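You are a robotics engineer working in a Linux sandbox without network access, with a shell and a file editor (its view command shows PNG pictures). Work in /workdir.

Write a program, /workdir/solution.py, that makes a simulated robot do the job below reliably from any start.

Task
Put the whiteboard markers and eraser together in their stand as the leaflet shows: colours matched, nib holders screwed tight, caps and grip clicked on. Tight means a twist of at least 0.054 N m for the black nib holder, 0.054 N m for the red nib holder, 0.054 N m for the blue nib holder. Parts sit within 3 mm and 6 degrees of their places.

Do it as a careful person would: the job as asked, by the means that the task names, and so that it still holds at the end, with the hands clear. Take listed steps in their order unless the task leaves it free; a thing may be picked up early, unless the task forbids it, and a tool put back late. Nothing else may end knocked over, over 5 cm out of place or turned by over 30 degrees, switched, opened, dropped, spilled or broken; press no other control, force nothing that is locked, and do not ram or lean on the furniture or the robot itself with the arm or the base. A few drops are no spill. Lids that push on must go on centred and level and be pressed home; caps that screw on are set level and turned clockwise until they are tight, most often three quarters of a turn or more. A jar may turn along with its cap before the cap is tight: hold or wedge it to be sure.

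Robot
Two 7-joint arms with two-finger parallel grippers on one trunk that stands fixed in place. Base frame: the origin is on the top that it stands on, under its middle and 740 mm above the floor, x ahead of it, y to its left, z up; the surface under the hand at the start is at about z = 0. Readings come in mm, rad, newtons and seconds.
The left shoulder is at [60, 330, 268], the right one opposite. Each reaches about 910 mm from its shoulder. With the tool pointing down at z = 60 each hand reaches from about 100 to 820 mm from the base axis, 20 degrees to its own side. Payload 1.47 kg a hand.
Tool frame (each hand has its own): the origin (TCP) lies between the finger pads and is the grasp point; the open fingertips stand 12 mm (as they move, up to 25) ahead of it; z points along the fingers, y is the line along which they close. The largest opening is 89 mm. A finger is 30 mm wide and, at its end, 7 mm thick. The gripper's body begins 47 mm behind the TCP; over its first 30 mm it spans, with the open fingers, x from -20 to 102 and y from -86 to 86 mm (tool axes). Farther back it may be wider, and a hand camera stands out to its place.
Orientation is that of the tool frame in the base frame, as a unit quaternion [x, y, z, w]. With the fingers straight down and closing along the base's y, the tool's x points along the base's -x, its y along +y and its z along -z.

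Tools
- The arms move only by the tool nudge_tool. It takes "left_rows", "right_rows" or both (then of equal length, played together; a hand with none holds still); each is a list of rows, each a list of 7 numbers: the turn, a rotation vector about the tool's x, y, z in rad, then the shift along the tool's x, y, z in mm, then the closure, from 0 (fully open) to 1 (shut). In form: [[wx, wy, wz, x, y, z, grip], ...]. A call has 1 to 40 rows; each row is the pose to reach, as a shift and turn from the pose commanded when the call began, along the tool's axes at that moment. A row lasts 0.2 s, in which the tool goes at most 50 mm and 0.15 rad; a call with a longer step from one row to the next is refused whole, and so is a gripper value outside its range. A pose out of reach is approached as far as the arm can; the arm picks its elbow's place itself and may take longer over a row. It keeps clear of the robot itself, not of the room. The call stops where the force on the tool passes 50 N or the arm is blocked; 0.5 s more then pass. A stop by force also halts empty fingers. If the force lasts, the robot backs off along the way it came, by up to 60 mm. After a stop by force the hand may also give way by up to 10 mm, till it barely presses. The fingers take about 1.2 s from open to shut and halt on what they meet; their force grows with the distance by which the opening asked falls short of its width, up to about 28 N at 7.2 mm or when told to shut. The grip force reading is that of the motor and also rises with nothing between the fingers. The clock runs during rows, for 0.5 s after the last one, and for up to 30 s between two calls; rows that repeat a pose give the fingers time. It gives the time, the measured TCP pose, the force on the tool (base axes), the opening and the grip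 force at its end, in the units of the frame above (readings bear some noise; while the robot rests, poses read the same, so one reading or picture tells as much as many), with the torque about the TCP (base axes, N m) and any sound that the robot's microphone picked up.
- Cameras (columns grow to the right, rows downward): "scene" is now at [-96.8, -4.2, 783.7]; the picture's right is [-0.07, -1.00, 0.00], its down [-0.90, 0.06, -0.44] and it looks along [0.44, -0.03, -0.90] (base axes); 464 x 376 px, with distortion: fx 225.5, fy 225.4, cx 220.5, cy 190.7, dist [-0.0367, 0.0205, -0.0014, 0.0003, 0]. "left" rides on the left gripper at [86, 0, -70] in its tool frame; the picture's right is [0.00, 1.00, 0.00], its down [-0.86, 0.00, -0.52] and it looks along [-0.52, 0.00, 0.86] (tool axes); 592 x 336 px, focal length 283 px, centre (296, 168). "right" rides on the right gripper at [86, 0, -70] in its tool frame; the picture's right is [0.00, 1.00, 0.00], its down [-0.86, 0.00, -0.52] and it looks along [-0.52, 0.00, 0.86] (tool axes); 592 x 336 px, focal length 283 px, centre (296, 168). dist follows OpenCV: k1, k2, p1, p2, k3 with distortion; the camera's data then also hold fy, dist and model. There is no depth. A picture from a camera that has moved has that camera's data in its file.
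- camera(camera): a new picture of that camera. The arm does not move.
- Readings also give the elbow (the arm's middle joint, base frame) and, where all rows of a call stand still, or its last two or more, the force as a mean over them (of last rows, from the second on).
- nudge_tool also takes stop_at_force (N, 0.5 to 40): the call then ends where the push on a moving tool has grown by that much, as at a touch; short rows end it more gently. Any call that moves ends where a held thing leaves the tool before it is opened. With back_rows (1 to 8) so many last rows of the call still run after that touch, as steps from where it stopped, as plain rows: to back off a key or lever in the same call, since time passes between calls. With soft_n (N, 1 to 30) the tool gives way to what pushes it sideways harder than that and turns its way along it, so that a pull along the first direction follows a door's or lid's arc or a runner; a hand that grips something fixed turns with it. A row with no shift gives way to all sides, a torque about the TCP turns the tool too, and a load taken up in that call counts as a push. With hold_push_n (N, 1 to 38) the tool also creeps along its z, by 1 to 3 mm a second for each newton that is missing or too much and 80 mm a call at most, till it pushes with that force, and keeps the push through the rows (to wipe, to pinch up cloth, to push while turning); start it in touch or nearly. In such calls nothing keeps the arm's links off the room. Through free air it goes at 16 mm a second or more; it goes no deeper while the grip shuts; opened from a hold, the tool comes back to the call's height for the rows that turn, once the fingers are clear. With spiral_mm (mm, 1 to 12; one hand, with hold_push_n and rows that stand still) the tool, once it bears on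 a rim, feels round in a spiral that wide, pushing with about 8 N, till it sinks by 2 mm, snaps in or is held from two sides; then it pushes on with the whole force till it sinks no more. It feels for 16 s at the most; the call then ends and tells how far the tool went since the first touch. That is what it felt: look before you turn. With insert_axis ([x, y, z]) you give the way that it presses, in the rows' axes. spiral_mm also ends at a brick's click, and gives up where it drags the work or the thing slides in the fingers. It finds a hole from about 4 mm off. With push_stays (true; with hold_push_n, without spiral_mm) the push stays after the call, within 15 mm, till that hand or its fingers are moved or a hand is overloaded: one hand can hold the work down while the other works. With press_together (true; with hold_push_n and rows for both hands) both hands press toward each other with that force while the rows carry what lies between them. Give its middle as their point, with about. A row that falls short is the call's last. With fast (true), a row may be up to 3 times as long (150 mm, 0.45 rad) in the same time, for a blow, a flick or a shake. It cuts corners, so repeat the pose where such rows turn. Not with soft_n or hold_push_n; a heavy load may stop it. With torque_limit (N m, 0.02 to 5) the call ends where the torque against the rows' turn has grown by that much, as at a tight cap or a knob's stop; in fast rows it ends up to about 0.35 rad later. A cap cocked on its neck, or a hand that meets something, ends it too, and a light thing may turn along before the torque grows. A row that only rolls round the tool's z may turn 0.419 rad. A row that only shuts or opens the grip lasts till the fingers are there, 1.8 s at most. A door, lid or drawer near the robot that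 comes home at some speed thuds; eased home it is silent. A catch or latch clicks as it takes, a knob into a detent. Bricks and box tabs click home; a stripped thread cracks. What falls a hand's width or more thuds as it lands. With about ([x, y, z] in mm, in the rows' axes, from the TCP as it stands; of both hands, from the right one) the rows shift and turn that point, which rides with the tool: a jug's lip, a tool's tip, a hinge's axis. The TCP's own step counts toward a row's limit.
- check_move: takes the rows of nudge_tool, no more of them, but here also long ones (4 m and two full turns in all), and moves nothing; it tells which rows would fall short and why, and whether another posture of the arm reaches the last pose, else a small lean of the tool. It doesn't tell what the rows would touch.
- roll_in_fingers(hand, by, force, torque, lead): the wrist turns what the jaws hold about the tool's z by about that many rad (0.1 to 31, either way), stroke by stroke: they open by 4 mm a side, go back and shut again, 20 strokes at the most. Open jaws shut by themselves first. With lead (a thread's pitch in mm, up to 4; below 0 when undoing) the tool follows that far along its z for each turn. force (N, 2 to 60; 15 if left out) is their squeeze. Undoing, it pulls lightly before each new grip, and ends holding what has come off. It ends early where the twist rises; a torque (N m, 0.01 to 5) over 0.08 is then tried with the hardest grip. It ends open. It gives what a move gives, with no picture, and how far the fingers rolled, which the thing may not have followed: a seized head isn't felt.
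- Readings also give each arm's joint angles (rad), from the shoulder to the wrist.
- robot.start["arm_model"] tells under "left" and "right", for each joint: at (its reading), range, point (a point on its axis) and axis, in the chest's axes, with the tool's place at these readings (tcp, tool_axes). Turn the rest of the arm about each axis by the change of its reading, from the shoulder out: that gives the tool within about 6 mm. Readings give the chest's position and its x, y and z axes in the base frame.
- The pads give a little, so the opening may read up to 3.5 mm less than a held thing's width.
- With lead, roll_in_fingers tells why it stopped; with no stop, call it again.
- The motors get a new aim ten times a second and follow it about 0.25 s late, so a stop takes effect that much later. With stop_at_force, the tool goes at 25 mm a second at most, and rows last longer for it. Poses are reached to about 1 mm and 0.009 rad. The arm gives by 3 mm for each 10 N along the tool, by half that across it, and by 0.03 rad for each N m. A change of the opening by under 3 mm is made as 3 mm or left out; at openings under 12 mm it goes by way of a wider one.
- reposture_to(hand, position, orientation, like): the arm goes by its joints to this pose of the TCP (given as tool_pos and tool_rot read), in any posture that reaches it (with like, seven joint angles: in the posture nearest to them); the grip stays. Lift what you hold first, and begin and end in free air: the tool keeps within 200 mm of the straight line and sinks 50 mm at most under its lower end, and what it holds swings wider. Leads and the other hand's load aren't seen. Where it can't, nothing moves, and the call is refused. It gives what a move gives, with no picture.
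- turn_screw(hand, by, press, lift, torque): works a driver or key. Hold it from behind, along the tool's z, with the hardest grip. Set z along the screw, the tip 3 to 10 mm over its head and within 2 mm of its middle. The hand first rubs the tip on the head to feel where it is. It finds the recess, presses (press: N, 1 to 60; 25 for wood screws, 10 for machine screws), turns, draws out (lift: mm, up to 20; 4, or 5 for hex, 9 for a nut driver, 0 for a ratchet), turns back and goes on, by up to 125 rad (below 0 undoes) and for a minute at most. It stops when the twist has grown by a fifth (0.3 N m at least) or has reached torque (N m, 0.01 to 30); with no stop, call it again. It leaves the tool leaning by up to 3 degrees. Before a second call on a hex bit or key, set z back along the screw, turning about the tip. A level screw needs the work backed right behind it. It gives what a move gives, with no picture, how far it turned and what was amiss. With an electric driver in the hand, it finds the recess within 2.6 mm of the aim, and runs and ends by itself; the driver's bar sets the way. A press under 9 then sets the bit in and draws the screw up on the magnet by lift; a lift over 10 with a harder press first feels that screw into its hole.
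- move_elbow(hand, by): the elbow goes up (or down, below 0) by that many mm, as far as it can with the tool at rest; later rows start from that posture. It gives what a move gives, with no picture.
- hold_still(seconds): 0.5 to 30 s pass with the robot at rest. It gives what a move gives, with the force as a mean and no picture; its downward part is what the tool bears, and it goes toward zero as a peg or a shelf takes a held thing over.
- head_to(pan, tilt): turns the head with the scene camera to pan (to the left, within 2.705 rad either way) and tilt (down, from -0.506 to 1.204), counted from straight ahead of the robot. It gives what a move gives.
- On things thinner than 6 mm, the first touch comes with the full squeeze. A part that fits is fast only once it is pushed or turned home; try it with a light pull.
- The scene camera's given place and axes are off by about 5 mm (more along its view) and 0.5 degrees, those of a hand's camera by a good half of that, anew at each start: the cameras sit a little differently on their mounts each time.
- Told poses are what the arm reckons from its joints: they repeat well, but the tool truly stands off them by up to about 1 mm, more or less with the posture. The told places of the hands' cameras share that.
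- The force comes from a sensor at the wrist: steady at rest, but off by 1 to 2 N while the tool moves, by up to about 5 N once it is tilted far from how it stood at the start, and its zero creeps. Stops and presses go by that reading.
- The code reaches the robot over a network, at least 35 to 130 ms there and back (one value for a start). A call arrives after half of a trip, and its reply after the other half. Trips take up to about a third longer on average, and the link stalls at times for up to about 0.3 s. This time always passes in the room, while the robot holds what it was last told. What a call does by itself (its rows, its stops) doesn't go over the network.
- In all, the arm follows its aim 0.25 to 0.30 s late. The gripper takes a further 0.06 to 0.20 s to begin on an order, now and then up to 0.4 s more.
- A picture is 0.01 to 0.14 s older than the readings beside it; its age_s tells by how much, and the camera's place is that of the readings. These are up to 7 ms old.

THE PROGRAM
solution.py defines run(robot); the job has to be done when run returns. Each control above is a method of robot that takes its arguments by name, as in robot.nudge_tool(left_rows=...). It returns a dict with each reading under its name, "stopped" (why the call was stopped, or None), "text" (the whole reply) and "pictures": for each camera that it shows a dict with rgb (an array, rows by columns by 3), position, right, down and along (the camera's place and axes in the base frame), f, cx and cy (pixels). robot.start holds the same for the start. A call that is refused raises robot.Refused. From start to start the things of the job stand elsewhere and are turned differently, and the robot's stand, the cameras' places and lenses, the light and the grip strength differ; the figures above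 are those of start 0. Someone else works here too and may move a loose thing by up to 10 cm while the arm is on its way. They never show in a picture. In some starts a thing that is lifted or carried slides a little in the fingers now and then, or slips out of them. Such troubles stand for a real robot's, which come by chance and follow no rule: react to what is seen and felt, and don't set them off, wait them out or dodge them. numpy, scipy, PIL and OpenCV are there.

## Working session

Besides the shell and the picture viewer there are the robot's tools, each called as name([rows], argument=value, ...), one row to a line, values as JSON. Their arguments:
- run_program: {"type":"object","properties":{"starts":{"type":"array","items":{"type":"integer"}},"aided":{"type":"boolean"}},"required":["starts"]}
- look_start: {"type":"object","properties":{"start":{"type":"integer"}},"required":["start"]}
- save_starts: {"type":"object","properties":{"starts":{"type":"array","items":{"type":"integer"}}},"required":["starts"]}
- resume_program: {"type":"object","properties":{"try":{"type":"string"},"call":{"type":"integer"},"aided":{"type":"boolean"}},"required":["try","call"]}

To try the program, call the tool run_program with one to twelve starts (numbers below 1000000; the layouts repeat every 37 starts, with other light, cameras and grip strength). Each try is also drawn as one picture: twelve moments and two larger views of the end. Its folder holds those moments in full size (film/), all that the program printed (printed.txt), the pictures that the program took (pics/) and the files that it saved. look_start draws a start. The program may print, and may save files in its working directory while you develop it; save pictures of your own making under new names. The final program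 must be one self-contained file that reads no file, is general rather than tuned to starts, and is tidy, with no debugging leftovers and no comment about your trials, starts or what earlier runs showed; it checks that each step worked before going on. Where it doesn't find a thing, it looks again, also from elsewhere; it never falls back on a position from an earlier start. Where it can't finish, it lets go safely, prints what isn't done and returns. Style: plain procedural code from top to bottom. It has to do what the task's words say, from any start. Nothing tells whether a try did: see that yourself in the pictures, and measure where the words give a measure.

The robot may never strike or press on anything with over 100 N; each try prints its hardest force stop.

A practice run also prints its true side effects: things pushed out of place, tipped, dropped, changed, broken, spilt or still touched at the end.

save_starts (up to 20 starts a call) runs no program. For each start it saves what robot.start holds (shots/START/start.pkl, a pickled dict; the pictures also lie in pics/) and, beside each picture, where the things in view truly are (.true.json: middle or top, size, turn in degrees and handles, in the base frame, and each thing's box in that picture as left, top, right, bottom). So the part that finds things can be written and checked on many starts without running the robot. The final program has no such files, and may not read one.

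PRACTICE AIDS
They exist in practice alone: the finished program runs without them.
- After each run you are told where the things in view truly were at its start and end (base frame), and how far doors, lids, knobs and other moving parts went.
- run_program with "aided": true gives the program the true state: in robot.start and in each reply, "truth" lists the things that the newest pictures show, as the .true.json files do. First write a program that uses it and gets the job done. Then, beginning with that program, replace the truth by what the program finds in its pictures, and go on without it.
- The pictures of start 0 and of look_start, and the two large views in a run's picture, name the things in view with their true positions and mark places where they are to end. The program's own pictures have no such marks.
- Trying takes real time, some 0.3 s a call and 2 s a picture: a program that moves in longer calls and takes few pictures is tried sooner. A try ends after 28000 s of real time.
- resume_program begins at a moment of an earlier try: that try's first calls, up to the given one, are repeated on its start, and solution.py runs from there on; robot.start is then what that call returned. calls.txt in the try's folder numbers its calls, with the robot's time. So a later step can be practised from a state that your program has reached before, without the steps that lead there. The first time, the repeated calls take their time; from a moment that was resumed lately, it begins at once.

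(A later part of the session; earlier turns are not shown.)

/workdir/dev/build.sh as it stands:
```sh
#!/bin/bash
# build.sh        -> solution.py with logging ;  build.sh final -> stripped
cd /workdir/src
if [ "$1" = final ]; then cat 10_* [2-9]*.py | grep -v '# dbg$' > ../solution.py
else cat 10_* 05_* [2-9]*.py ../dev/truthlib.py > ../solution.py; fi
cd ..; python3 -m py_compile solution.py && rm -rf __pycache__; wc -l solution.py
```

```bash
cd /workdir && cat src/45_recognition.py
```

```text
# ------------------------------------------------------------------------------------ recognition

def lose_track(name, keep_in_rack=False):
    if name in things:
        last_seen[name] = things.pop(name)[:3, 3]
    if name in racked and not keep_in_rack:
        racked.remove(name)


def range_of(view, points):
    return np.linalg.norm(points - view["pose"][:3, 3], axis=-1)


def beside(view, names):
    """The pixels that show neither these things, nor the robot, nor what it holds."""
    pieces = [piece for name in names if name in things for piece in body_of(name)]
    pieces += [piece for hand, (name, grasp) in held.items() for piece in body_of(name, tool_of(hand) @ grasp)]
    return view["seen"] * (1 - covered(view, pieces, 3))


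def well_seen(view, cells):
    """Whether a small part on each of these spots of the table would have been found."""
    seen = beside(view, ["stand", "rack", "leaflet"] + seated + racked)
    around = [sample(seen, project(view, cells + offset)[None])[0] > 0.9 for offset in box((-12, 12), (-12, 12), [0])]
    return np.all(around, 0) & (range_of(view, cells) < FAR)


def place_holder(name, pose):
    """Note where the stand or the rack is, and with it all that stands in it."""
    things[name] = pose
    for part in seated if name == "stand" else []:
        things[part] = shift(z=0 if part in done else RESTS_HIGH.get(kind_of(part), 0)) @ seat_of(part)
    for part in racked if name == "rack" else []:
        things[part] = pose @ shift(*slots[part], RACK_FLOOR)


def template_of(name):
    """Points by which the stand or the rack is told from all else: colour, x, y, z, weight."""
    top = BLOCK[name][2]
    if name == "stand":
        template = [(hue, x + dx, LABEL_ROW, top, 2) for hue, (x, _) in SOCKETS.items() for dx in (-8, 0, 8)]
        template += [("light", x, y, top, 0.7) for x in (-143, -91, -33, 25, 143) for y in (-30, 0, 30)]
        return template + [("wood", x, y, top, 0.4) for x in (-120, -40, 40, 120) for y in (-75, 75)]
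    template = []
    for part, (x, y) in slots.items():
        if part not in racked:
            template += [("dark", x, y, top, 1)] + [("wood", x + dx, y, top, 0.25) for dx in (-20, 20)]
        elif kind_of(part) == "barrel":
            template += [("any", x, y, z, 0.6) for z in (55, 75, 90)] + [("wood", x + dx, y, 90, 0.5) for dx in (-26, 26)]
        else:
            template += [("light", x, y, 90, 2)] + [("wood", x + dx, y, 90, 0.5) for dx in (-20, 20)]
    return template


def match_holder(view, name, pose):
    """Fit the stand or the rack to a picture: its pose, how well its edges and its colours agree, the share in sight."""
    seen = beside(view, seated + (racked if name == "stand" else []))
    pose, support, sight = fit(view, shape_of(name), pose, pose, (10, 10, 0, 0, 0, 0.1), seen, (12, 8, 5, 3, 2, 2))
    template = template_of(name)
    pixels = project(view, carry(pose, [point[1:4] for point in template]))[None]
    weights = sample(seen, pixels)[0] * [point[4] for point in template]
    evidence = [sample(view["maps"][point[0]], pixels)[0, i] for i, point in enumerate(template)]
    return pose, support, (weights @ evidence + 1) / (weights.sum() + 1), sight


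def steepness(view, point):
    return (view["pose"][2, 3] - point[2]) / range_of(view, point)


def follow_holder(view, name):
    """Bring the place of the stand or the rack up to date, or give it up where the picture tells against it."""
    believed, top = things[name], carry(things[name], (0, 0, BLOCK[name][2]))
    pose, support, agreement, sight = match_holder(view, name, believed)
    change = (inverse(believed) @ pose)[:2, 3]  # dbg
    if sight > 0.05: note("   follow", name, change, "%.1f" % np.degrees(turn_between(believed, pose)[2]), "sup %.2f agr %.2f sight %.2f r %.0f steep %.2f" % (support, agreement, sight, range_of(view, top), steepness(view, top)))  # dbg
    if sight < 0.2 or range_of(view, top) > FAR or steepness(view, top) < 0.3:
        return
    if support > 0.55 and agreement > 0.7:
        if range_of(view, top) < NEAR or distance(pose, believed) > 8:
            place_holder(name, pose)
    elif sight > 0.3 and (support < 0.3 or agreement < 0.6):
        note("lost", name)  # dbg
        for part in [name] + (racked if name == "rack" else []):
            lose_track(part, keep_in_rack=True)


def find_holders(views):
    """Search the pictures for the stand and the rack, as far as they are missing."""
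    for name in missing_holders():
        masked = [dict(view, seen=beside(view, ["leaflet", "stand"])) for view in views]
        score, rough = search(masked, template_of(name), 4, np.radians(np.arange(0, 360, 3)))
        matches = [match_holder(view, name, rough) for view in masked if score > 0.35]
        matches = [match for match in matches if match[1] > 0.55 and match[2] > 0.75 and match[3] > 0.45]
        note("search", name, "%.2f" % score, rough[:2, 3], [np.round(match[1:], 2) for match in matches])  # dbg
        if matches:
            place_holder(name, max(matches, key=lambda match: match[1] * match[3])[0])


def missing_holders():
    return [name for name in ("stand", "rack") if name not in things and (name == "stand" or racked)]


def sort_rack(view):
    """Tell which part stands in which slot: of a row, the red one looks reddest and the blue one bluest."""
    for part in racked:
        shaft = rings([(z, thickness_of(part) / 2 - 1) for z in ((68, 84) if kind_of(part) == "barrel" else (45, 80))])
        top = [carry(things[part], rings(WHITE_END))] if kind_of(part) == "cartridge" else []
        mine = covered(view, [carry(things[part], shaft)]) * (1 - covered(view, top, 2))
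        mine *= beside(view, [other for other in racked if other != part])
        tints[slots[part]] = tints.get(slots[part], 1.0) + (view["rgb"] * mine[..., None]).sum((0, 1))
    for kind in RACK_ROWS:
        parts = [part for part in racked if kind_of(part) == kind]
        places = [slots[part] for part in parts]
        likeness = [[np.log(tints[place]) @ TINT[colour_of(part)] for place in places] for part in parts]
        if parts:
            slots.update((parts[i], places[j]) for i, j in zip(*linear_sum_assignment(likeness, maximize=True)))
    place_holder("rack", things["rack"])


def free_sight(view):
    """The pixels in which a loose part may show: the table, and the bare tops of the stand and the rack."""
    pixels = np.stack(np.meshgrid(*map(np.arange, view["seen"].shape[::-1])), -1)
    seen = beside(view, ["stand", "rack"]) * over_table(on_level(view, pixels, 10), -10)
    for name in ("stand", "rack"):
        if name in things:
            marks = [carry(things[name], piece) for _, pieces in shape_of(name)[name == "stand":] for piece in pieces]
            marks += [carry(things[name], rings([(BLOCK[name][2], SOCKET_RADIUS)], *spot)) for spot in SOCKETS.values() if name == "stand"]
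            seen = np.maximum(seen, covered(view, [body_of(name)[0][1::2]]) * (1 - covered(view, marks, 3)))
    return seen * beside(view, ["leaflet"] + seated + racked)


def patch_of(view, name, pose):
    return covered(view, [carry(pose, piece) for piece in shape_of(name)[0][1]])


def overlap(patch, blob, seen):
    """How well a patch and a blob agree; the blob's half-sure pixels may lie inside the patch or outside."""
    return (patch * np.minimum(2 * blob, 1)).sum() / ((patch * seen).sum() + ((1 - patch) * ramp(blob, 0.5, 1)).sum() + 1)


def level_under(view, pixel):
    """The height of what a loose part that shows at a pixel would lie on."""
    for name in ("stand", "rack"):
        if name in things:
            spot = carry(inverse(things[name]), on_level(view, pixel, BLOCK[name][2] + 8))
            if (abs(spot[:2]) < np.array(BLOCK[name][:2]) / 2 - 2).all():
                return BLOCK[name][2]
    return 0.0


def centre_of(mask):
    moments = cv2.moments(mask)
    return np.array([moments["m10"], moments["m01"]]) / max(moments["m00"], 1e-6)


def explain(view, seen, blob, name):
    """The resting pose in which a part looks most like a blob, and how like: (score, pose)."""
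    pixel = centre_of(blob)
    level = level_under(view, pixel)
    height = level + thickness_of(name) / (2 if kind_of(name) in PROFILE else 5)
    point = on_level(view, pixel, height)
    if not 0.3 < blob.sum() / (patch_of(view, name, shift(z=level) @ lying(name, point, 0)).sum() + 1) < 3:
        return 0, None
    guesses = []
    headings = ALL_ROUND[:12] if kind_of(name) in ("cap", "pad", "grip") else ALL_ROUND
    for pose in [lying(name, point, heading) for heading in headings] + [standing(point)]:
        pose = shift(z=level) @ pose
        for _ in range(2):
            pose = shift(*(point - on_level(view, centre_of(patch_of(view, name, pose) * seen), height))) @ pose
        guesses.append((overlap(patch_of(view, name, pose), blob, seen), pose))
    found = [(0, None)]
    for likeness, pose in sorted(guesses, key=lambda guess: -guess[0])[:4]:
        if likeness > 0.5:
            pose, support, sight = fit_on_table(view, shape_of(name), pose, middle_of(name, pose), seen, (4, 3, 2, 2))
            found.append((overlap(patch_of(view, name, pose), blob, seen) * (0.5 + 0.5 * support) * (sight > 0.7), pose))
    return max(found, key=lambda guess: guess[0])


def sightings(view, seen, names):
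    """Those loose parts, all of one colour, that a picture shows: name -> (pose, whether it is seen well)."""
    kernel, colour = np.ones((3, 3), np.uint8), view["maps"][colour_of(names[0])] * seen
    colour = cv2.morphologyEx(cv2.morphologyEx(colour, cv2.MORPH_OPEN, kernel), cv2.MORPH_CLOSE, kernel) * seen
    count, labels, boxes, centres = cv2.connectedComponentsWithStats((colour > 0.35).astype(np.uint8))
    blobs = []
    for label in np.flatnonzero(boxes[1:, 4] > 40) + 1:
        point, blob = on_level(view, centres[label], 10), np.pad(labels == label, 3).astype(np.uint8)
        rim = cv2.dilate(blob, kernel, iterations=2) - blob
        whole = np.pad(seen, 3)[rim > 0].mean()
        well = whole > 0.9 and range_of(view, point) < NEAR and steepness(view, point) > 0.45
        known = any(np.linalg.norm(middle_of(name) - point) < 30 for name in names if name in things)
        if whole > 0.55 and range_of(view, point) < FAR + 40 and (well or not known):
            blobs.append((colour * cv2.dilate(blob, kernel)[3:-3, 3:-3], well))
    if not blobs:
        return {}
    options = [[explain(view, seen, blob, name) for blob, _ in blobs] for name in names]
    least = 0.7 if kind_of(names[0]) in BLOCK else 0.58
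    merits = np.array([[max(score - least, 0) for score, _ in row] for row in options])
    SCORES[0] = {names[i]: (merits[i, j] + least, merits[:, j] + least, blobs[j][1]) for i, j in zip(*linear_sum_assignment(merits, maximize=True))}  # dbg
    pairs = zip(*linear_sum_assignment(merits, maximize=True))
    return {names[i]: (options[i][j][1], blobs[j][1]) for i, j in pairs if merits[i, j] > 0}


def end_for_end(name, pose):
    """The pose of a cap or a block that is turned round on its place."""
    return pose @ (spin(np.pi) if kind_of(name) in BLOCK else shift(z=length_of(name)) @ tip_over(np.pi) @ spin(np.pi))


def is_gone(view, seen, name, found):
    """Whether a picture shows the place of a loose part bare, or another part there."""
    patch, middle = patch_of(view, name, things[name]), middle_of(name)
    if any(well and np.linalg.norm(middle_of(other, pose) - middle) < 14 for other, (pose, well) in found.items() if other != name):
        return True
    around = covered(view, body_of(name), 6)
    in_sight = (around * seen).sum() > 0.92 * around.sum() and around[1:-1, 1:-1].sum() == around.sum() > 100
    return in_sight and range_of(view, middle) < FAR and (view["maps"][colour_of(name)] * around).sum() < 0.25 * patch.sum()


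def note_parts(view, focus):
    """Bring the places of the loose parts up to date."""
    free, busy = free_sight(view), seated + racked + [name for name, _ in held.values()]
    for colour in ("plain", "green") + COLOURS[::-1]:
        names = [name for name in PARTS if colour_of(name) == colour and name not in busy]
        seen = free * beside(view, ["stand"]) if colour == "plain" else free
        found = sightings(view, seen, names) if names else {}
        for name in names:
            if name in things and is_gone(view, seen, name, found):
                note("gone", name, things[name][:3, 3])  # dbg
                lose_track(name)
            if name in found and (name not in things or found[name][1]):
                note_part(view, name, found[name][0])
            elif name == focus and name in things:
                pose, support, sight = fit_on_table(view, shape_of(name), things[name], middle_of(name), seen)
                note("   tracked", name, support, sight)  # dbg
                if support > 0.55 and sight > 0.4:
                    note_part(view, name, pose)
        free = free * (1 - covered(view, [piece for name in found for piece in body_of(name, found[name][0])], 2))


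def note_part(view, name, pose):
    """Take a sighting for true; a cap's open end is the one that looks dark within."""
    axis = 0 if kind_of(name) in BLOCK else 2
    if name not in things or np.linalg.norm(middle_of(name, pose) - middle_of(name)) > 20:
        oriented.discard(name)
    elif kind_of(name) in ("cap", "pad", "grip") and pose[:3, axis] @ things[name][:3, axis] < 0:
        pose = end_for_end(name, pose)
    things[name] = pose
    away = range_of(view, middle_of(name))
    end_on = (middle_of(name) - view["pose"][:3, 3]) @ pose[:3, 2] / away
    if kind_of(name) == "cap" and abs(end_on) > 0.5 and away < NEAR and not is_upright(pose):
        facing, brightness = pose if end_on > 0 else end_for_end(name, pose), view["rgb"].sum(2)
        bore, inner, outer = (covered(view, [carry(facing, rings([(0, radius)]))]) > 0 for radius in (5, 7.5, 9.5))
        if (outer > inner).sum() > 20 and bore.any() and view["seen"][outer].mean() > 0.9:
            shade = np.median(brightness[bore]) / np.median(brightness[outer > inner])
            SHADE[0] = shade, abs(end_on), facing; note("   shade", name, "%.2f %.2f" % (shade, end_on))  # dbg
            if not 0.5 < shade < 0.62:
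                things[name] = facing if shade < 0.56 else end_for_end(name, facing)
                oriented.add(name)
    note("   noted", name, OFF(name), "r %.0f" % away, "oriented" * (name in oriented))  # dbg


def take_stock(views, focus=None):
    """Bring what is known of the things up to date with the last of these pictures."""
    for name in [name for name in ("stand", "rack") if name in things and (name == "stand" or racked)]:
        follow_holder(views[-1], name)
    find_holders(views)
    if racked and "rack" in things:
        sort_rack(views[-1])
    if not missing_holders():
        note_parts(views[-1], focus)


def is_shown(view, name):
    """Whether a picture shows the upper end of a seated part; None if it can't tell."""
    low, middle = length_of(name) - (3 if kind_of(name) == "cartridge" else 18), middle_of(name)
    ends = [np.maximum(piece, (-99, -99, low)) * (0.8, 0.8, 1) for piece in body_of(name, np.eye(4)) if piece[:, 2].max() > low]
    patch = covered(view, [carry(things[name], piece) for piece in ends])
    seen = patch * beside(view, [other for other in seated if range_of(view, middle_of(other)) < range_of(view, middle)
                                 and np.linalg.norm((middle_of(other) - middle)[:2]) > 20])
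    if seen.sum() < max(0.6 * patch.sum(), 30) or range_of(view, middle) > NEAR or patch[1:-1, 1:-1].sum() < patch.sum():
        return None
    colour = view["maps"]["plain"] * (1 - view["maps"]["dark"]) if kind_of(name) == "cartridge" else view["maps"][colour_of(name)]
    share = (seen * colour).sum() / seen.sum()
    note("   shown", name, "%.2f" % share)  # dbg
    return None if 0.2 < share < 0.5 else share > 0.35
```

```bash
cd /workdir && cat src/50_planning.py src/70_job.py
```

```text
# --------------------------------------------------------------------------------------- planning
# A plan is (cost, hand, chain of postures, tool poses): the arm travels to the first pose and goes
# on to the others in straight lines.

def easiest(hands, choices, width, skip=()):
    """The best plan for any of the hands through any of the lists of poses, or None."""
    balls, solids, plans = hand_balls(width), obstacles(skip), []
    for poses in choices:
        if all(hand_room(pose, balls, solids) > 0 for pose in poses[::-1]):
            found = [(reach(hand, poses, balls, solids), hand) for hand in hands]
            plans += [(way[0], hand, way[1], poses) for way, hand in found if way]
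    return min(plans, key=lambda plan: plan[0], default=None)


def plan_view(point, away, slants, headings=ALL_ROUND[::2], hands=HANDS, skip=()):
    """The best plan to see a point from that far off, along a line that nothing crosses."""
    blockers = np.vstack([obstacles(skip, cautious=False), MAST, FEET] + [arm_solids(hand, column_only=True) for hand in HANDS])
    choices = []
    for slant, heading in itertools.product(slants, headings):
        line = point - np.linspace(25, away, 30)[:, None] * pointing_down(point, heading, slant)[:3, 2]
        if gaps(line, blockers).min() > 12:
            choices.append([pointing_down(line[-1], heading, slant - CAMERA_TILT) @ inverse(frame(CAMERA))])
    return easiest(hands, choices, FULLY_OPEN)


def finger_corners(tool, name):
    return carry(tool, box((-15, 15), [0], [fingertips(thickness_of(name))]))


def lowered(tool, name, height):
    """The tool pose, moved up or down till the lowest corner of its fingers is at the height."""
    return shift(z=height - finger_corners(tool, name)[:, 2].min()) @ tool


def pinching(name, point, heading, lean, height):
    """A tool pose whose fingers reach down to the height and bear on the part around the point."""
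    offset = shift(-np.clip(20 * lean, -15, 15), 0, -fingertips(thickness_of(name)))
    return lowered(pointing_down(point, heading, lean) @ offset, name, height)


def span_of(name, tool):
    """The opening that lets the fingers of a tool pose pass a part."""
    return 2 * abs(carry(inverse(tool), np.vstack(body_of(name)))[:, 1]).max() + FINGER_GAP


def grasps_of(name):
    """The ways to take a part, as it rests now, for seating: (penalty, tool poses that hold it alike)."""
    kind, pose = kind_of(name), things[name]
    if kind in BLOCK:
        ways = [(3 * abs(lean) + max(lean, 0) + abs(along) / 40,
                 [pinching(name, carry(pose @ spin(turn), (along, 0, 0)), heading_of(pose[:3, 0]) + turn, lean,
                           pose[2, 3] + FINGER_FOOT[kind]) for turn in (0, np.pi)])
                for lean in (0, -0.2, 0.2, -0.4, 0.4, -0.65, 0.65) for along in (0, -18, 18, -34, 34)]
        return sorted(ways, key=lambda way: way[0])
    if is_upright(pose):
        height, depth = UPRIGHT_GRASP[kind]
        return [(1.5 * abs(lean) + max(lean, 0),
                 [pointing_down(carry(pose, (0, 0, height)), heading, lean) @ shift(z=depth - fingertips(thickness_of(name)))
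                  for heading in ALL_ROUND]) for lean in (0, -0.3, 0.3, -0.6, -0.85, 0.6, 0.85)]
    ways, along = [], np.array([*pose[:2, 2], 0])
    for penalty, turn, lean in LYING_GRASPS:
        tool = pinching(name, pose[:3, 3], heading_of(along) + turn, lean, level_of(name) + TABLE_GAP)
        excess = carry(inverse(pose), finger_corners(tool, name))[:, 2].min() - FINGER_FOOT[kind]
        ways.append((penalty, [shift(*(-excess * along / (along @ along))) @ tool]))
    return ways


def plain_grasps_of(name):
    """The ways to take a part just to move it."""
    kind, pose = kind_of(name), things[name]
    if kind in BLOCK or is_upright(pose):
        return grasps_of(name)
    point = carry(pose, (0, 0, PROFILE[kind][0][1][0] / 2))
    ways = [(abs(lean) + 3 * abs(skew),
             [pinching(name, point, heading_of(pose[:3, 2]) + turn + skew, lean, level_of(name) + TABLE_GAP)
              for turn in (0, np.pi)])
            for lean in (0, -0.3, 0.3, -0.6, 0.6, 0.72, -0.9, -1.15) for skew in (0, -0.25, 0.25, -0.5, 0.5, -0.8, 0.8, -1.1, 1.1, -1.3, 1.3)]
    return sorted(ways, key=lambda way: way[0])


def seating(name, tool):
    """From the tool pose that has a held part in its seat: the poses to come by, to wait at and to let go."""
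    kind = kind_of(name)
    let_go = shift(z=RESTS_HIGH.get(kind, 0)) @ tool
    if kind == "cartridge":
        let_go = lowered(tool, name, ENTRANCE[kind] + 3)
    return [shift(z=ENTRANCE[kind] + above - SEAT[kind]) @ tool for above in (55, WAITS_ABOVE)] + [let_go]


def plan_seating(hand, name, grasp):
    turns = (0, np.pi) if kind_of(name) in BLOCK else ALL_ROUND
    choices = [seating(name, seat_of(name) @ spin(turn) @ inverse(grasp)) for turn in turns]
    return easiest([hand], choices, thickness_of(name) + FINGER_GAP, [name])


def plan_pick(name, to_seat=True, seatings=None):
    """The best plan to take a part, if need be so that the same hand can seat it; or None."""
    best, seatings = None, {} if seatings is None else seatings
    for way, (penalty, tools) in enumerate(grasps_of(name) if to_seat else plain_grasps_of(name)):
        approaches = [[[shift(z=HOVER) @ tool, tool] for tool in tools]]
        if name not in racked:
            approaches.append([[tool @ shift(z=-HOVER), tool] for tool in tools])
        for hand, choices in itertools.product(HANDS, approaches):
            limit = (best[0] if best else np.inf) - penalty - 0.3 * (choices is not approaches[0])
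            pick = limit > 0.6 and easiest([hand], choices, span_of(name, tools[0]), [name])
            if not pick or pick[0] + 0.3 > limit:
                continue
            if to_seat and (hand, way) not in seatings:
                seatings[hand, way] = plan_seating(hand, name, inverse(pick[3][1]) @ things[name])
            place = seatings[hand, way] if to_seat else pick
            if place and pick[0] + place[0] < limit:
                best = (penalty + pick[0] + place[0], *pick[1:])
                CHOICE[0] = (round(penalty, 2), round(pick[0], 2), round(place[0], 2))  # dbg
    return best


def table_cells(step):
    """Points on the table within reach, and how far each is from the things and the robot's feet."""
    xs = np.arange(-1000, 1301, step)
    cells = np.stack(np.meshgrid(xs, xs - 150, [10.0], indexing="ij"), -1).reshape(-1, 3)
    in_reach = np.min([np.linalg.norm((cells - SHOULDER[hand])[:, :2], axis=1) for hand in HANDS], 0) < 850
    cells = cells[in_reach & over_table(cells)]
    solids = np.vstack([row for name in things for row in solids_of(name)] + [MAST, FEET])
    return cells, gaps(cells, solids).min(1)


def plan_laying(hand):
    """The best plan to set a held part down on a free spot from which it can be seated, or None."""
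    name, grasp = held[hand]
    cells, spare = table_cells(60)
    cells = cells[(spare > 70) & over_table(cells, 120)]
    cells = cells[np.argsort(np.linalg.norm(cells - MIDDLE, axis=1))]
    best, seatings = None, {}
    for count, cell in enumerate(cells[:60:2]):
        for heading in ALL_ROUND[::3] + chance.random():
            pose = standing(cell, heading) if name in taken_upright else lying(name, cell, heading)
            tool = shift(z=0.5) @ pose @ inverse(grasp)
            plan = easiest([hand], [[shift(z=HOVER) @ tool, tool]], thickness_of(name) + FINGER_GAP)
            if plan and (not best or plan[0] + 1 < best[0]):
                things[name] = pose
                later = "stand" in things and plan_pick(name, seatings=seatings)
                del things[name]
                cost = plan[0] + (later[0] if later else 8)
                best = (cost, *plan[1:]) if not best or cost < best[0] else best
        if best and best[0] < 1.6 + 0.25 * count:
            break
    return best


def plan_strokes(name):
    """The best plan to twist a nib holder: above it, then on it from a stroke's start to its end."""
    point = carry(seat_of(name), (0, 0, COLLAR + fingertips(STEM)))
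    for stroke in (4.1, 2.9, 2.1, 1.3):
        choices = [[pointing_down(point + 50 * UP, heading)]
                   + [pointing_down(point, heading - turn) for turn in np.linspace(0, stroke, int(stroke / 0.7) + 2)]
                   + [pointing_down(point + 50 * UP, heading - stroke)] for heading in ALL_ROUND]
        plan = easiest(HANDS, choices, STEM + FINGER_GAP, [name])
        if plan:
            return plan
    return None


def plan_press(name):
    """The best plan to press on the middle of a part with shut fingers."""
    top = carry(seat_of(name), (0, 0, length_of(name)))
    for leans in ([0], [-0.3, 0.3]):
        tools = [pointing_down(top, heading, lean) @ shift(-15 * np.sign(lean), 0, -fingertips(0))
                 for heading in ALL_ROUND for lean in leans]
        plan = easiest(HANDS, [[shift(z=45) @ tool, tool] for tool in tools], 0, [name, RESTS_ON[name]])
        if plan:
            return plan
    return None


# ---------------------------------------------------------------------------------------- the job

def get_bearings(robot):
    """Calibrate the hand cameras, find the table and the leaflet, then the stand and the parts."""
    now.update({key: value for key, value in robot.start.items() if key != "pictures"})
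    opening.update({hand: FULLY_OPEN for hand in HANDS})
    slots.update({colour + " " + kind: (x, y) for kind, y in RACK_ROWS.items() for colour, x in zip(COLOURS, RACK_COLUMNS)})
    racked.extend(slots)
    for hand in HANDS:
        calibrate(prepare(hand, robot.start["pictures"][hand]))
    views = [prepare("scene", robot.start["pictures"]["scene"])]
    for pan in (0.0, -0.9, 0.9, None):
        find_table(views)
        find_leaflet(views)
        if "leaflet" in things or pan is None:
            break
        ask(robot, "head_to", pan=pan, tilt=1.0)
        views.append(take_picture(robot, "scene"))
    find(robot, PARTS)


def bring_to_seat(robot, name):
    """Fetch a part and put it in its seat; one that lies awkwardly is first moved to a free spot."""
    moves = 0
    for _ in range(8):
        if not find(robot, [name]):
            return False
        if kind_of(name) == "cap":
            find_open_end(robot, name)
            if name not in things:
                continue
        plan = plan_pick(name)
        note("plan", name, plan and plan[1], CHOICE[0])  # dbg
        awkward = not plan or (plan[0] > 3.2 and not moves and name not in racked)
        if awkward or (kind_of(name) == "cap" and name not in oriented and not moves):
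            plan, awkward = plan_pick(name, to_seat=False), True
        if not plan:
            lose_track(name)
        elif pick_up(robot, name, plan):
            sounds.clear()
            if not awkward and put_in(robot, plan[1]):
                return True
            lay_down(robot, plan[1])
            moves += 1
            if held:
                return False
    return False


def fit_part(robot, name):
    """Seat a part and make it fast; tells whether that worked."""
    fasten = {"nib holder": screw_tight, "cap": press_home, "grip": press_home}.get(kind_of(name))
    for _ in range(4):
        if name not in seated:
            if not bring_to_seat(robot, name):
                return False
            seated.append(name)
        if not is_in_place(robot, name):
            note("NOT IN PLACE", name)  # dbg
            seated.remove(name)
            lose_track(name)
        elif find(robot, []) and (not fasten or fasten(robot, name)):
            return True
    return False


def run(robot):
    ROBOT[0] = robot  # dbg
    get_bearings(robot)
    for _, step_parts in itertools.groupby(PARTS, kind_of):
        for name in 2 * list(step_parts):
            if name not in done: note("=====", name)  # dbg
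            if name not in done and not held and RESTS_ON[name] in done + ["stand"] and fit_part(robot, name):
                done.append(name)
                things[name] = seat_of(name)
    for hand in HANDS:
        stand_aside(robot, hand)
    left_over = [name for name in PARTS if name not in done]
    print("Not done: " + ", ".join(left_over) if left_over else "The markers and the eraser are together in their stand.")
```

```bash
cd /workdir && cat src/60_skills.py; cat dev/truthlib.py dev/lg.sh dev/env.py
```

```text
# ---------------------------------------------------------------------------------------- looking

def arrive(robot, plan):
    """Go to the first pose of a plan; a posture that can't be reached is shunned from then on."""
    _, hand, chain, poses = plan
    if travel(robot, hand, chain) and settle(robot, hand, poses[0], 1.5):
        return True
    note("not arrived", hand, chain[0], joints_of(hand))  # dbg
    shunned.append((hand, chain[0]))
    return False


def look(robot, hand, focus=None, earlier=()):
    view = take_picture(robot, hand)
    take_stock([*earlier, view], focus)
    return view


def look_from(robot, plan, focus=None, earlier=()):
    """Carry out a plan for a view; gives the picture, or None."""
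    if plan is None or plan[1] in held:
        return None
    set_fingers(robot, plan[1], FULLY_OPEN)
    return look(robot, plan[1], focus, earlier) if arrive(robot, plan) else None


def scan(robot, names):
    """Look over the table, outward from where the things were last seen, till they are all found."""
    cells, spare = table_cells(25)
    doubt, views = 1.0 * (spare > 0), []
    for _ in range(50):
        missing = [name for name in names if name not in things]
        if not missing or len(views) == 24:
            break
        likely = np.exp(-np.linalg.norm((cells - last_seen.get(missing[0], MIDDLE))[:, :2], axis=1) / 220) * doubt
        candidates = np.argsort(-likely)[:300:3]
        nearness = np.exp(-np.linalg.norm(cells[candidates, None] - cells, axis=2) ** 2 / 150 ** 2)
        spot = cells[candidates[np.argmax(nearness @ likely * doubt[candidates])]]
        doubt[np.linalg.norm(cells - spot, axis=1) < 45] *= 0.3
        headings = ALL_ROUND[::2] + chance.random()
        note("find", len(missing), missing[0], "spot", spot, "doubt %.0f" % doubt.sum())  # dbg
        plan = plan_view(spot, 400, (0.3, 0.65), headings) or plan_view(spot, 290, (0.1, 0.5, 0.9), headings)
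        view = look_from(robot, plan, earlier=views[-4:])
        if view:
            views.append(view)
            doubt[well_seen(view, cells)] *= 0.06
    return all(name in things for name in names)


def find(robot, names):
    """Make sure of the things' places; the stand and the rack come first, as the parts are told from them."""
    return scan(robot, missing_holders()) and scan(robot, names)


def is_in_place(robot, name):
    """See that a part stands in its seat: from where the nearer hand is, or else from a better place."""
    view = look(robot, min(HANDS, key=lambda hand: distance(tool_of(hand), seat_of(name))))
    for slants in ((0.5, 0.8), (0.3, 0.65), None):
        shown = is_shown(view, name) if view and "stand" in things else None
        if shown is not None or slants is None or not find(robot, ["stand"]):
            return shown is None or shown
        top = carry(seat_of(name), (0, 0, length_of(name)))
        view = look_from(robot, plan_view(top, 210, slants, ALL_ROUND[::2] + chance.random()))


def find_open_end(robot, name):
    """Look into a lying cap from either end, till it is clear which end is open."""
    for slant, side in ((0.95, 0), (0.95, 0.4), (0.78, 0.55)):
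        if name in oriented or name not in things:
            return
        axis = heading_of(things[name][:3, 2])
        headings = [axis + turn + offset for turn in (0, np.pi) for offset in {-side, side}]
        look_from(robot, plan_view(middle_of(name), 190, (slant,), headings, skip=[name]), name)


# --------------------------------------------------------------------------------------- handling

def grips(hand, thickness):
    return -3.5 < width_of(hand) - thickness < 2


def height_over(hand, pose):
    return tool_of(hand)[2, 3] - pose[2, 3]


def bear(robot, hand, unloaded, push, aim=None):
    """Bring the tool's push to a force (base axes), in small steps that may keep it over an aim."""
    for _ in range(14):
        here, missing = tool_of(hand), push + force_on(hand) - unloaded
        if abs(missing[2]) < 2 and np.linalg.norm(missing[:2]) < 2 + (aim is not None) * abs(push[2]) / 6:
            return
        target = here if aim is None else aim
        move = np.clip((target - here)[:3, 3] + 0.3 * missing, -2.5, 2.5)
        move[2] = np.clip(0.55 * missing[2], -4.5, 6)
        turn = turn_between(here, target)
        turn -= (turn @ here[2, :3]) * here[2, :3]
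        nudge(robot, hand, [row(hand, turn, here[:3, :3].T @ move)])
        note("   bear", push, force_on(hand) - unloaded, (tool_of(hand) - target)[:3, 3], sounds[-1:])  # dbg


def ease_off(robot, hand, unloaded, aim=None):
    bear(robot, hand, unloaded, np.zeros(3), aim)


def pick_up(robot, name, plan):
    """Take a part as planned, after a last look at it."""
    _, hand, _, (above, tool) = plan
    believed, width = things[name], span_of(name, tool)
    set_fingers(robot, hand, width)
    if not arrive(robot, plan):
        return False
    look(robot, hand, name)
    if name not in things:
        return False
    change = things[name] @ inverse(believed)
    above, tool = change @ above, change @ tool
    if (distance(things[name], believed) > 15 or np.linalg.norm(turn_between(things[name], believed)) > 0.3
            or hand_room(tool, hand_balls(width), obstacles([name])) < -3):
        note("moved", name, believed[:3, 3], things[name][:3, 3])  # dbg
        return False
    if settle(robot, hand, above) and not glide(robot, hand, tool, 5, stop_at_force=5):
        note("touched", name, (tool_of(hand) - tool)[:3, 3], force_on(hand))  # dbg
        glide(robot, hand, shift(z=1.5) @ tool_of(hand))
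    elif is_at(hand, tool, 4):
        settle(robot, hand, tool)
    there = True
    if is_at(hand, tool, 4):
        set_fingers(robot, hand, 0)
        there = width_of(hand) > 6
        note("gripped", name, hand, width_of(hand), (tool_of(hand) - tool)[:3, 3], force_on(hand))  # dbg
        if thickness_of(name) - 3.5 < width_of(hand) < width - FINGER_GAP + 3:
            (taken_upright.add if is_upright(things[name]) else taken_upright.discard)(name)
            held[hand], there = (name, inverse(tool) @ things[name]), False
        else:
            set_fingers(robot, hand, width)
    lose_track(name, keep_in_rack=there)
    glide(robot, hand, above @ inverse(tool) @ tool_of(hand) if hand in held else above, 12)
    return hand in held


def release(robot, hand, pose, way_out):
    """Open the fingers from a part that now rests at the pose, and draw them away."""
    name, _ = held.pop(hand)
    things[name] = pose
    set_fingers(robot, hand, width_of(hand) + FINGER_GAP)
    glide(robot, hand, way_out, 12)


def lay_down(robot, hand):
    """Set the part in a hand down on a free spot of the table."""
    for _ in range(3):
        plan = hand in held and plan_laying(hand)
        if plan and arrive(robot, plan) and hand in held:
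            (name, grasp), (above, tool), unloaded = held[hand], plan[3], force_on(hand)
            glide(robot, hand, shift(z=20) @ tool, 8, stop_at_force=4)
            glide(robot, hand, tool, 2.5, stop_at_force=3)
            if hand in held and height_over(hand, tool) < 15:
                ease_off(robot, hand, unloaded)
                release(robot, hand, shift(z=-0.5) @ tool @ grasp, above)
                note("laid", name, things[name][:3, 3])  # dbg
                return
            glide(robot, hand, above)
            shunned.append((hand, plan[2][0]))


def line_up(robot, hand):
    """Look at the stand and the held part, and bring the part over its seat; gives the poses of seating."""
    for _ in range(3):
        if hand not in held:
            return None
        look(robot, hand)
        if "stand" not in things:
            return None
        name, grasp = held[hand]
        turn = heading_of((inverse(seat_of(name)) @ tool_of(hand) @ grasp)[:2, 0])
        if kind_of(name) in BLOCK:
            turn = np.round(turn / np.pi) * np.pi
        poses = seating(name, seat_of(name) @ spin(turn) @ inverse(grasp))
        if not is_at(hand, poses[1], 25) or hand_room(poses[2], hand_balls(width_of(hand)), obstacles([name])) < -5:
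            return None
        if is_at(hand, poses[1], 4):
            return poses
        settle(robot, hand, poses[1])
    return None


def tap_round(robot, hand, spots):
    """Press the held part lightly on what it rests on, at one spot after another; tells whether it sank."""
    sunk = tool_of(hand)[2, 3] - 1.6
    step(robot, hand, [(0, 0, -2), (0, 0, -3.5)])
    for x, y in np.diff(spots, axis=0):
        note("   tap", "%.1f" % (tool_of(hand)[2, 3] - sunk - 1.6), tool_of(hand)[:2, 3], force_on(hand))  # dbg
        if hand not in held or tool_of(hand)[2, 3] < sunk:
            break
        step(robot, hand, [(0, 0, 5.5), (x, y, 5.5), (x, y, 5.5), (x, y, 2), (x, y, 0)])
    return tool_of(hand)[2, 3] < sunk


def lower_into_seat(robot, hand, let_go, entrance):
    """Lower the held part till it rests, feeling for the way in where it meets a rim; tells whether it is in."""
    kind, unloaded = kind_of(held[hand][0]), force_on(hand)
    hangs = kind == "cartridge"
    for _ in range(6):
        lowest = shift(z=-height_over(hand, let_go) - (0 if hangs else 5)) @ tool_of(hand)
        rests = not glide(robot, hand, lowest, 2.5, stop_at_force=3.5) or (force_on(hand) - unloaded)[2] > 1.5
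        height = height_over(hand, let_go)
        deep = height < SEATED_WITHIN[kind]
        note("down", kind, rests, (tool_of(hand) - let_go)[:3, 3], force_on(hand) - unloaded, width_of(hand))  # dbg
        if hand not in held or not rests or height > entrance + 6 or (deep and kind != "nib holder"):
            break
        sank = tap_round(robot, hand, THREAD_TAPS if deep else RIM_TAPS * (1 if height > entrance - 8 else 0.5))
        ease_off(robot, hand, unloaded)
        if not sank:
            break
    ease_off(robot, hand, unloaded)
    return hand in held and deep and (rests or hangs)


def put_in(robot, hand):
    """Bring the held part into its seat and let it go there."""
    name, grasp = held[hand]
    kind, plan = kind_of(name), plan_seating(hand, name, grasp)
    if not plan or not arrive(robot, plan) or not settle(robot, hand, plan[3][1], stop_at_force=5):
        return False
    for attempt, slide in enumerate((0, 4.5, -4.5)):
        poses = line_up(robot, hand)
        if not poses:
            return False
        high, above, let_go = (shift(*slide * np.cross(pose[:3, 1], UP)) @ pose for pose in poses)
        gate = shift(z=5 - WAITS_ABOVE) @ above
        if settle(robot, hand, gate, stop_at_force=4) and hand in held:
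            note("gate", name, (tool_of(hand) - gate)[:3, 3])  # dbg
            if lower_into_seat(robot, hand, let_go, (above - let_go)[2, 3] - WAITS_ABOVE) and hand in held:
                release(robot, hand, shift(z=RESTS_HIGH.get(kind, 0)) @ seat_of(name), high)
                return True
        upside_down = kind == "cap" and attempt and height_over(hand, let_go) > 20
        settle(robot, hand, shift(z=-height_over(hand, above)) @ tool_of(hand))
        if hand in held and upside_down:
            held[hand] = name, end_for_end(name, held[hand][1])
            taken_upright.discard(name)
            break
    glide(robot, hand, high)
    return False


def over_seat(robot, name, plan, width):
    """Go above a part that waits in its seat and look again; gives the plan's poses, brought up to date."""
    if plan is None:
        return None
    planned = seat_of(name)
    set_fingers(robot, plan[1], max(width, 40))
    if not arrive(robot, plan):
        return None
    look(robot, plan[1])
    if "stand" not in things or name not in things or distance(seat_of(name), planned) > 12:
        return None
    set_fingers(robot, plan[1], width)
    poses = [seat_of(name) @ inverse(planned) @ pose for pose in plan[3]]
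    return poses if settle(robot, plan[1], poses[0]) else None


def twist(robot, hand, angle, **options):
    count = int(np.ceil(abs(angle) / 0.4))
    nudge(robot, hand, [row(hand, (0, 0, angle * k / count)) for k in range(1, count + 1)], **options)


def screw_tight(robot, name):
    """Run a nib holder down under a light push, then twist it home."""
    plan = plan_strokes(name)
    poses = over_seat(robot, name, plan, STEM + FINGER_GAP)
    if not poses:
        return False
    hand, stroke = plan[1], sum(turn_between(a, b)[2] for a, b in zip(poses, poses[1:]))
    turned, hard_strokes, tight = 0.0, 0, False
    while not tight and turned < 2.5 * RUN_DOWN and hard_strokes < 4:
        aim = shift(z=max(RESTS_HIGH["nib holder"] + 2.5 - turned * PITCH / (2 * np.pi), 2)) @ poses[1]
        if not settle(robot, hand, aim, **({} if turned else {"stop_at_force": 5})):
            break
        unloaded = force_on(hand)
        set_fingers(robot, hand, 0)
        note("stroke", name, hand, "%.1f of %.1f" % (turned, stroke), width_of(hand), force_on(hand) - unloaded, joints_of(hand), TWIST(name))  # dbg
        if not STEM - 3.5 < width_of(hand) < thickness_of(name) + 2:
            break
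        if turned < RUN_DOWN or not grips(hand, STEM):
            twist(robot, hand, stroke, hold_push_n=6 if turned < RUN_DOWN else 14)
            note("   turned", (tool_of(hand) - poses[1])[:3, 3], force_on(hand) - unloaded, now[hand + "_moment"])  # dbg
        else:
            hard_strokes += 1
            tight = twist_home(robot, hand, aim, unloaded, stroke)
        turned += stroke
        ease_off(robot, hand, unloaded, aim)
        set_fingers(robot, hand, STEM + FINGER_GAP)
        if not tight:
            twist(robot, hand, -stroke)
    note("screwed", name, tight, TWIST(name))  # dbg
    set_fingers(robot, hand, STEM + FINGER_GAP)
    glide(robot, hand, shift(z=50) @ tool_of(hand), 12)
    return tight


def twist_home(robot, hand, aim, unloaded, stroke):
    """One stroke with the barrel wedged in its socket; tells whether the twist rose well past tight.

    The push goes down and along the stand, toward its middle, where it can neither slide nor tip it.
    """
    slack, steps, high_readings = now[hand + "_moment"][2], int(stroke / 0.3), 0
    bear(robot, hand, unloaded, -30 * UP, aim)
    for count in range(steps):
        bear(robot, hand, unloaded, min(6 + 0.5 * count, 10) * things["stand"][:3, 0] - 32 * UP)
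        twist(robot, hand, stroke / steps)
        high_readings += count > 0 and now[hand + "_moment"][2] - slack > 1.35 * TIGHT
        note("   hard", (tool_of(hand) - aim)[:3, 3], force_on(hand) - unloaded, now[hand + "_moment"], slack, TWIST(seated[-1]))  # dbg
        if high_readings == 2:
            break
    bear(robot, hand, unloaded, -30 * UP)
    return high_readings == 2


def press_home(robot, name):
    """Press on a cap or the grip with shut fingers till it snaps on."""
    plan = plan_press(name)
    poses = over_seat(robot, name, plan, 0)
    if not poses:
        return False
    hand, (above, tool) = plan[1], poses
    unloaded = force_on(hand)
    if glide(robot, hand, shift(z=10) @ tool, 5, stop_at_force=4):
        glide(robot, hand, shift(z=-1) @ tool, 1.5, stop_at_force=3)
    aim = tool_of(hand)
    note("press", name, (aim - tool)[:3, 3], force_on(hand) - unloaded)  # dbg
    if height_over(hand, tool) < 4.5:
        for force in range(10, 47, 6):
            snapped = "snap" in sounds
            bear(robot, hand, unloaded, -force * UP, aim)
            if snapped:
                break
    ease_off(robot, hand, unloaded, aim)
    glide(robot, hand, above, 12)
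    return "snap" in sounds


def truth_name(n):
    n=n.replace('marker ','').replace('ink ','').replace('felt ','').replace('eraser ','').replace('refill ','')
    return n
def truth_pose(t):
    n=truth_name(t['name']);c=t['centre'];y=np.radians(t['yaw']);k=kind_of(n)
    if k=='leaflet': return n,shift(c[0],c[1])@spin(y+np.pi/2)@shift(-96.5)
    if k in BLOCK or t['tilt']<30: return n,shift(c[0],c[1],t['foot_top_z'][0])@spin(y)
    return n,lying(n,c,y+(np.pi if k=='cap' else 0))
def load_truth(ts):
    return dict(truth_pose(t) for t in ts)
#!/bin/bash
# lg.sh run start from to [exclude]
awk -v a=${3:-0} -v b=${4:-99999} '$1>=a && $1<=b' /workdir/runs/$1_start$2/log.txt | grep -v "^ *[0-9.]* *\(${5:-bear\|hard\|turned\|stroke\|picture\|gate\|=====}\)" | sed 's/np.float64//g; s/  */ /g; s/stopped in row [0-9]* //; s/; the commanded pose is now the measured one//; s/nudge_tool//' | cut -c1-${W:-130} | awk '{k=$2 $3 $4; if(k==p && $2=="find"){n++; next} if(n) print "   (+" n ")"; n=0; p=k; print}'
import glob,sys
sys.path.insert(0,'/workdir/dev')
_src=''.join(open(f).read() for f in ['/workdir/src/10_geometry.py','/workdir/src/05_debug.py']+sorted(glob.glob('/workdir/src/[2-9]*.py'))+['/workdir/dev/truthlib.py'])
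exec(compile(_src.replace('open("log.txt", "w")','sys.stdout'),'all','exec'))
open('/tmp/all.py','w').write(_src)
from layouts import layout
def reset():
    for d in(now,opening,held,things,room,slots,mounting,balance,tints,last_seen): d.clear()
    done.clear();racked.clear()
def start(s):
    reset();st=pickle.load(open(f'/workdir/shots/{s}/start.pkl','rb'));now.update(st);return st
def show(view,items=(),scale=2,mask=True,crop=None,flip=None):
    im=np.clip(255*(view['rgb'][:,:,::-1]/2.4)**.75,0,255).astype(np.uint8)
    if mask: im[view['seen']<.5]//=2
    im=cv2.resize(im,None,fx=scale,fy=scale,interpolation=cv2.INTER_CUBIC)
    for shape,pose,col in items:
        for c,pieces in shape:
            p,n=outline(view,pieces,pose,1.5);p=carry(pose,p);p=p[carry(view['to_camera'],p)[:,2]>10]
            for u in ((project(view,p)+.5)*scale-.5).round().astype(int):
                if 0<=u[0]<im.shape[1] and 0<=u[1]<im.shape[0]: im[u[1],u[0]]=col
    if crop is not None:
        u=((project(view,np.array(crop[0],float))+.5)*scale).astype(int);r=crop[1]
        im=cv2.copyMakeBorder(im,2*r,2*r,2*r,2*r,0);u=np.clip(u+2*r,r,np.array(im.shape[1::-1])-r);im=im[u[1]-r:u[1]+r,u[0]-r:u[0]+r]
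    return np.ascontiguousarray(im[::-1,::-1]) if view['camera']!='scene' else im
def sheet(ims,cols,out='/workdir/view/a.png',labels=None):
    h=max(i.shape[0] for i in ims);w=max(i.shape[1] for i in ims);S=np.zeros((h*((len(ims)+cols-1)//cols),w*cols,3),np.uint8)
    for k,i in enumerate(ims):
        S[k//cols*h:k//cols*h+i.shape[0],k%cols*w:k%cols*w+i.shape[1]]=i
        if labels: cv2.putText(S,str(labels[k]),(k%cols*w+3,k//cols*h+13),0,.45,(0,255,255),1)
    cv2.imwrite(out,S)
def loadv(f,state=True):
    d=pickle.load(open(f,'rb'));now.update(d['now']);d['picture']['rgb']=cv2.imdecode(d['picture']['rgb'],1)
    if state:
        for k in('things','held','room','slots','mounting'): globals()[k].clear();globals()[k].update(d[k])
        done[:]=d['done'];racked[:]=d['racked']
    return prepare(d['camera'],d['picture']),d
def yaw(p): return heading_of(p[:3,0])
def rack_of(T):
    a,b=T['blue barrel'][:3,3],T['red barrel'][:3,3]; c=T['blue cartridge'][:3,3]; k=T['black barrel'][:3,3]
    p=(c+k)/2;p[2]=0; return frame(p)@spin(heading_of(b-a))
def default_slots():
    slots.update({c+' '+k:(x,RACK_ROWS[k]) for k,cs in(('barrel',('blue','black','red')),('cartridge',('red','blue','black'))) for c,x in zip(cs,RACK_COLUMNS)})
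def files(run): return sorted(glob.glob(f'/workdir/runs/{run}/v*.pkl'))
def loadx(f):
    v,d=loadv(f); seated[:]=d.get('seated',d['done']); T=load_truth(d['truth'] or [])
    return v,d,T
def load_state(f):
    """state from truth, for pictures of oracle runs"""
    v,d,T=loadx(f); s=int(f.split('start')[1].split('/')[0]); L=load_truth(layout(s).values()); default_slots()
    if 'stand' in T: things['stand']=T['stand']
    things.setdefault('stand',L['stand']); things['rack']=rack_of(L); H=[h[0] for h in held.values()]
    for n in T:
        if n not in seated+racked+H and n!='leaflet' and (kind_of(n) in PROFILE and T[n][2,3]>7 and is_upright(T[n]) or n in('pad','grip') and T[n][2,3]>20): seated.append(n); things[n]=T[n]
    for n in racked: things[n]=L[n]
    TRUTH[0]=d['truth']
    if '/01' in f or '/02' in f and int(f.split('runs/')[1][:3])<25:
        h=v['camera']
        if h in mounting: mounting[h]=mounting[h]@shift(z=-2.1); v=prepare(h,d['picture'])
    return v,d,T,L
```

```bash
cd /workdir && dev/build.sh && ls runs | tail -5 && nproc && df -h /workdir | tail -1
```

```text
1874 solution.py
020_start5
021_start5
022_start5
023_start2
024_start5
2
/dev/vda        252G  1.9G   80G   3% /
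```

run_program(starts=[0,2], aided=true)

```text
start 0: the program ran to its end; ended at 1011 s after 700 calls; force stops 0; side effects: none; picture: runs/025_start0/film.png
truly, at the start (base frame, mm): marker stand middle [263.0, 111.0, 18.0], turned -89.0 degrees; black marker barrel middle [381.0, 279.0, 48.0], turned -75.0 degrees; black ink cartridge middle [449.0, 240.0, 49.0], turned -75.0 degrees; red marker barrel middle [395.0, 226.0, 48.0], turned -75.0 degrees; red ink cartridge middle [421.0, 346.0, 49.0], turned -75.0 degrees; blue marker barrel middle [367.0, 332.0, 48.0], turned -75.0 degrees; blue ink cartridge middle [435.0, 293.0, 49.0], turned -75.0 degrees; felt pad middle [129.0, -101.0, 9.0], turned 80.0 degrees; black nib holder middle [146.0, -236.0, 9.0], turned 98.0 degrees; black marker cap middle [279.0, -305.0, 11.0], turned 8.0 degrees; red nib holder middle [446.0, -70.0, 9.0], turned -115.0 degrees; red marker cap middle [317.0, -255.0, 11.0], turned -162.0 degrees; blue nib holder middle [360.0, 121.0, 9.0], turned -158.0 degrees; blue marker cap middle [349.0, -135.0, 11.0], turned -74.0 degrees; eraser grip middle [451.0, 40.0, 10.0], turned 69.0 degrees; refill rack middle [408.0, 286.0, 15.0], turned -75.0 degrees
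truly, at the end (base frame, mm): marker stand middle [263.0, 111.0, 18.0], turned -89.0 degrees; black marker barrel middle [269.0, 231.0, 51.0], turned 127.0 degrees; red marker barrel middle [270.0, 173.0, 51.0], turned 130.0 degrees; blue marker barrel middle [271.0, 116.0, 51.0], turned 110.0 degrees; felt pad middle [266.0, 24.0, 40.0], turned 91.0 degrees; black marker cap middle [269.0, 231.0, 123.0], turned 41.0 degrees; red marker cap middle [270.0, 173.0, 123.0], turned 12.0 degrees; blue nib holder middle [271.0, 116.0, 110.0], turned -118.0 degrees; blue marker cap middle [271.0, 116.0, 123.0], turned -51.0 degrees; eraser grip middle [266.0, 24.0, 55.0], turned 91.0 degrees
The markers and the eraser are together in their stand.

start 2: the program ran to its end; ended at 1016 s after 677 calls; force stops 0; side effects: none; picture: runs/025_start2/film.png
truly, at the start (base frame, mm): marker stand middle [262.0, 80.0, 18.0], turned -87.0 degrees; black marker barrel middle [245.0, 366.0, 48.0], turned -106.0 degrees; black ink cartridge middle [283.0, 297.0, 49.0], turned -106.0 degrees; red marker barrel middle [229.0, 313.0, 48.0], turned -106.0 degrees; red ink cartridge middle [314.0, 402.0, 49.0], turned -106.0 degrees; blue marker barrel middle [261.0, 418.0, 48.0], turned -106.0 degrees; blue ink cartridge middle [299.0, 350.0, 49.0], turned -106.0 degrees; felt pad middle [411.0, 86.0, 9.0], turned -159.0 degrees; black nib holder middle [204.0, -290.0, 9.0], turned -76.0 degrees; black marker cap middle [195.0, -205.0, 11.0], turned -133.0 degrees; red nib holder middle [261.0, -195.0, 9.0], turned 86.0 degrees; red marker cap middle [273.0, -307.0, 11.0], turned -6.0 degrees; blue nib holder middle [343.0, -353.0, 9.0], turned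 -92.0 degrees; eraser grip middle [413.0, -55.0, 10.0], turned 1.0 degrees; leaflet middle [604.0, -14.0, 133.0], turned -86.0 degrees; refill rack middle [272.0, 358.0, 15.0], turned -106.0 degrees
truly, at the end (base frame, mm): marker stand middle [262.0, 80.0, 18.0], turned -87.0 degrees; black marker barrel middle [264.0, 200.0, 51.0], turned 46.0 degrees; red marker barrel middle [266.0, 142.0, 51.0], turned 104.0 degrees; blue marker barrel middle [269.0, 84.0, 51.0], turned 50.0 degrees; felt pad middle [265.0, -7.0, 40.0], turned -87.0 degrees; black marker cap middle [264.0, 200.0, 123.0], turned -155.0 degrees; red marker cap middle [266.0, 142.0, 123.0], turned 20.0 degrees; blue nib holder middle [269.0, 84.0, 110.0], turned 166.0 degrees; blue marker cap middle [269.0, 84.0, 123.0], turned -35.0 degrees; eraser grip middle [265.0, -7.0, 55.0], turned -87.0 degrees
The markers and the eraser are together in their stand.
```

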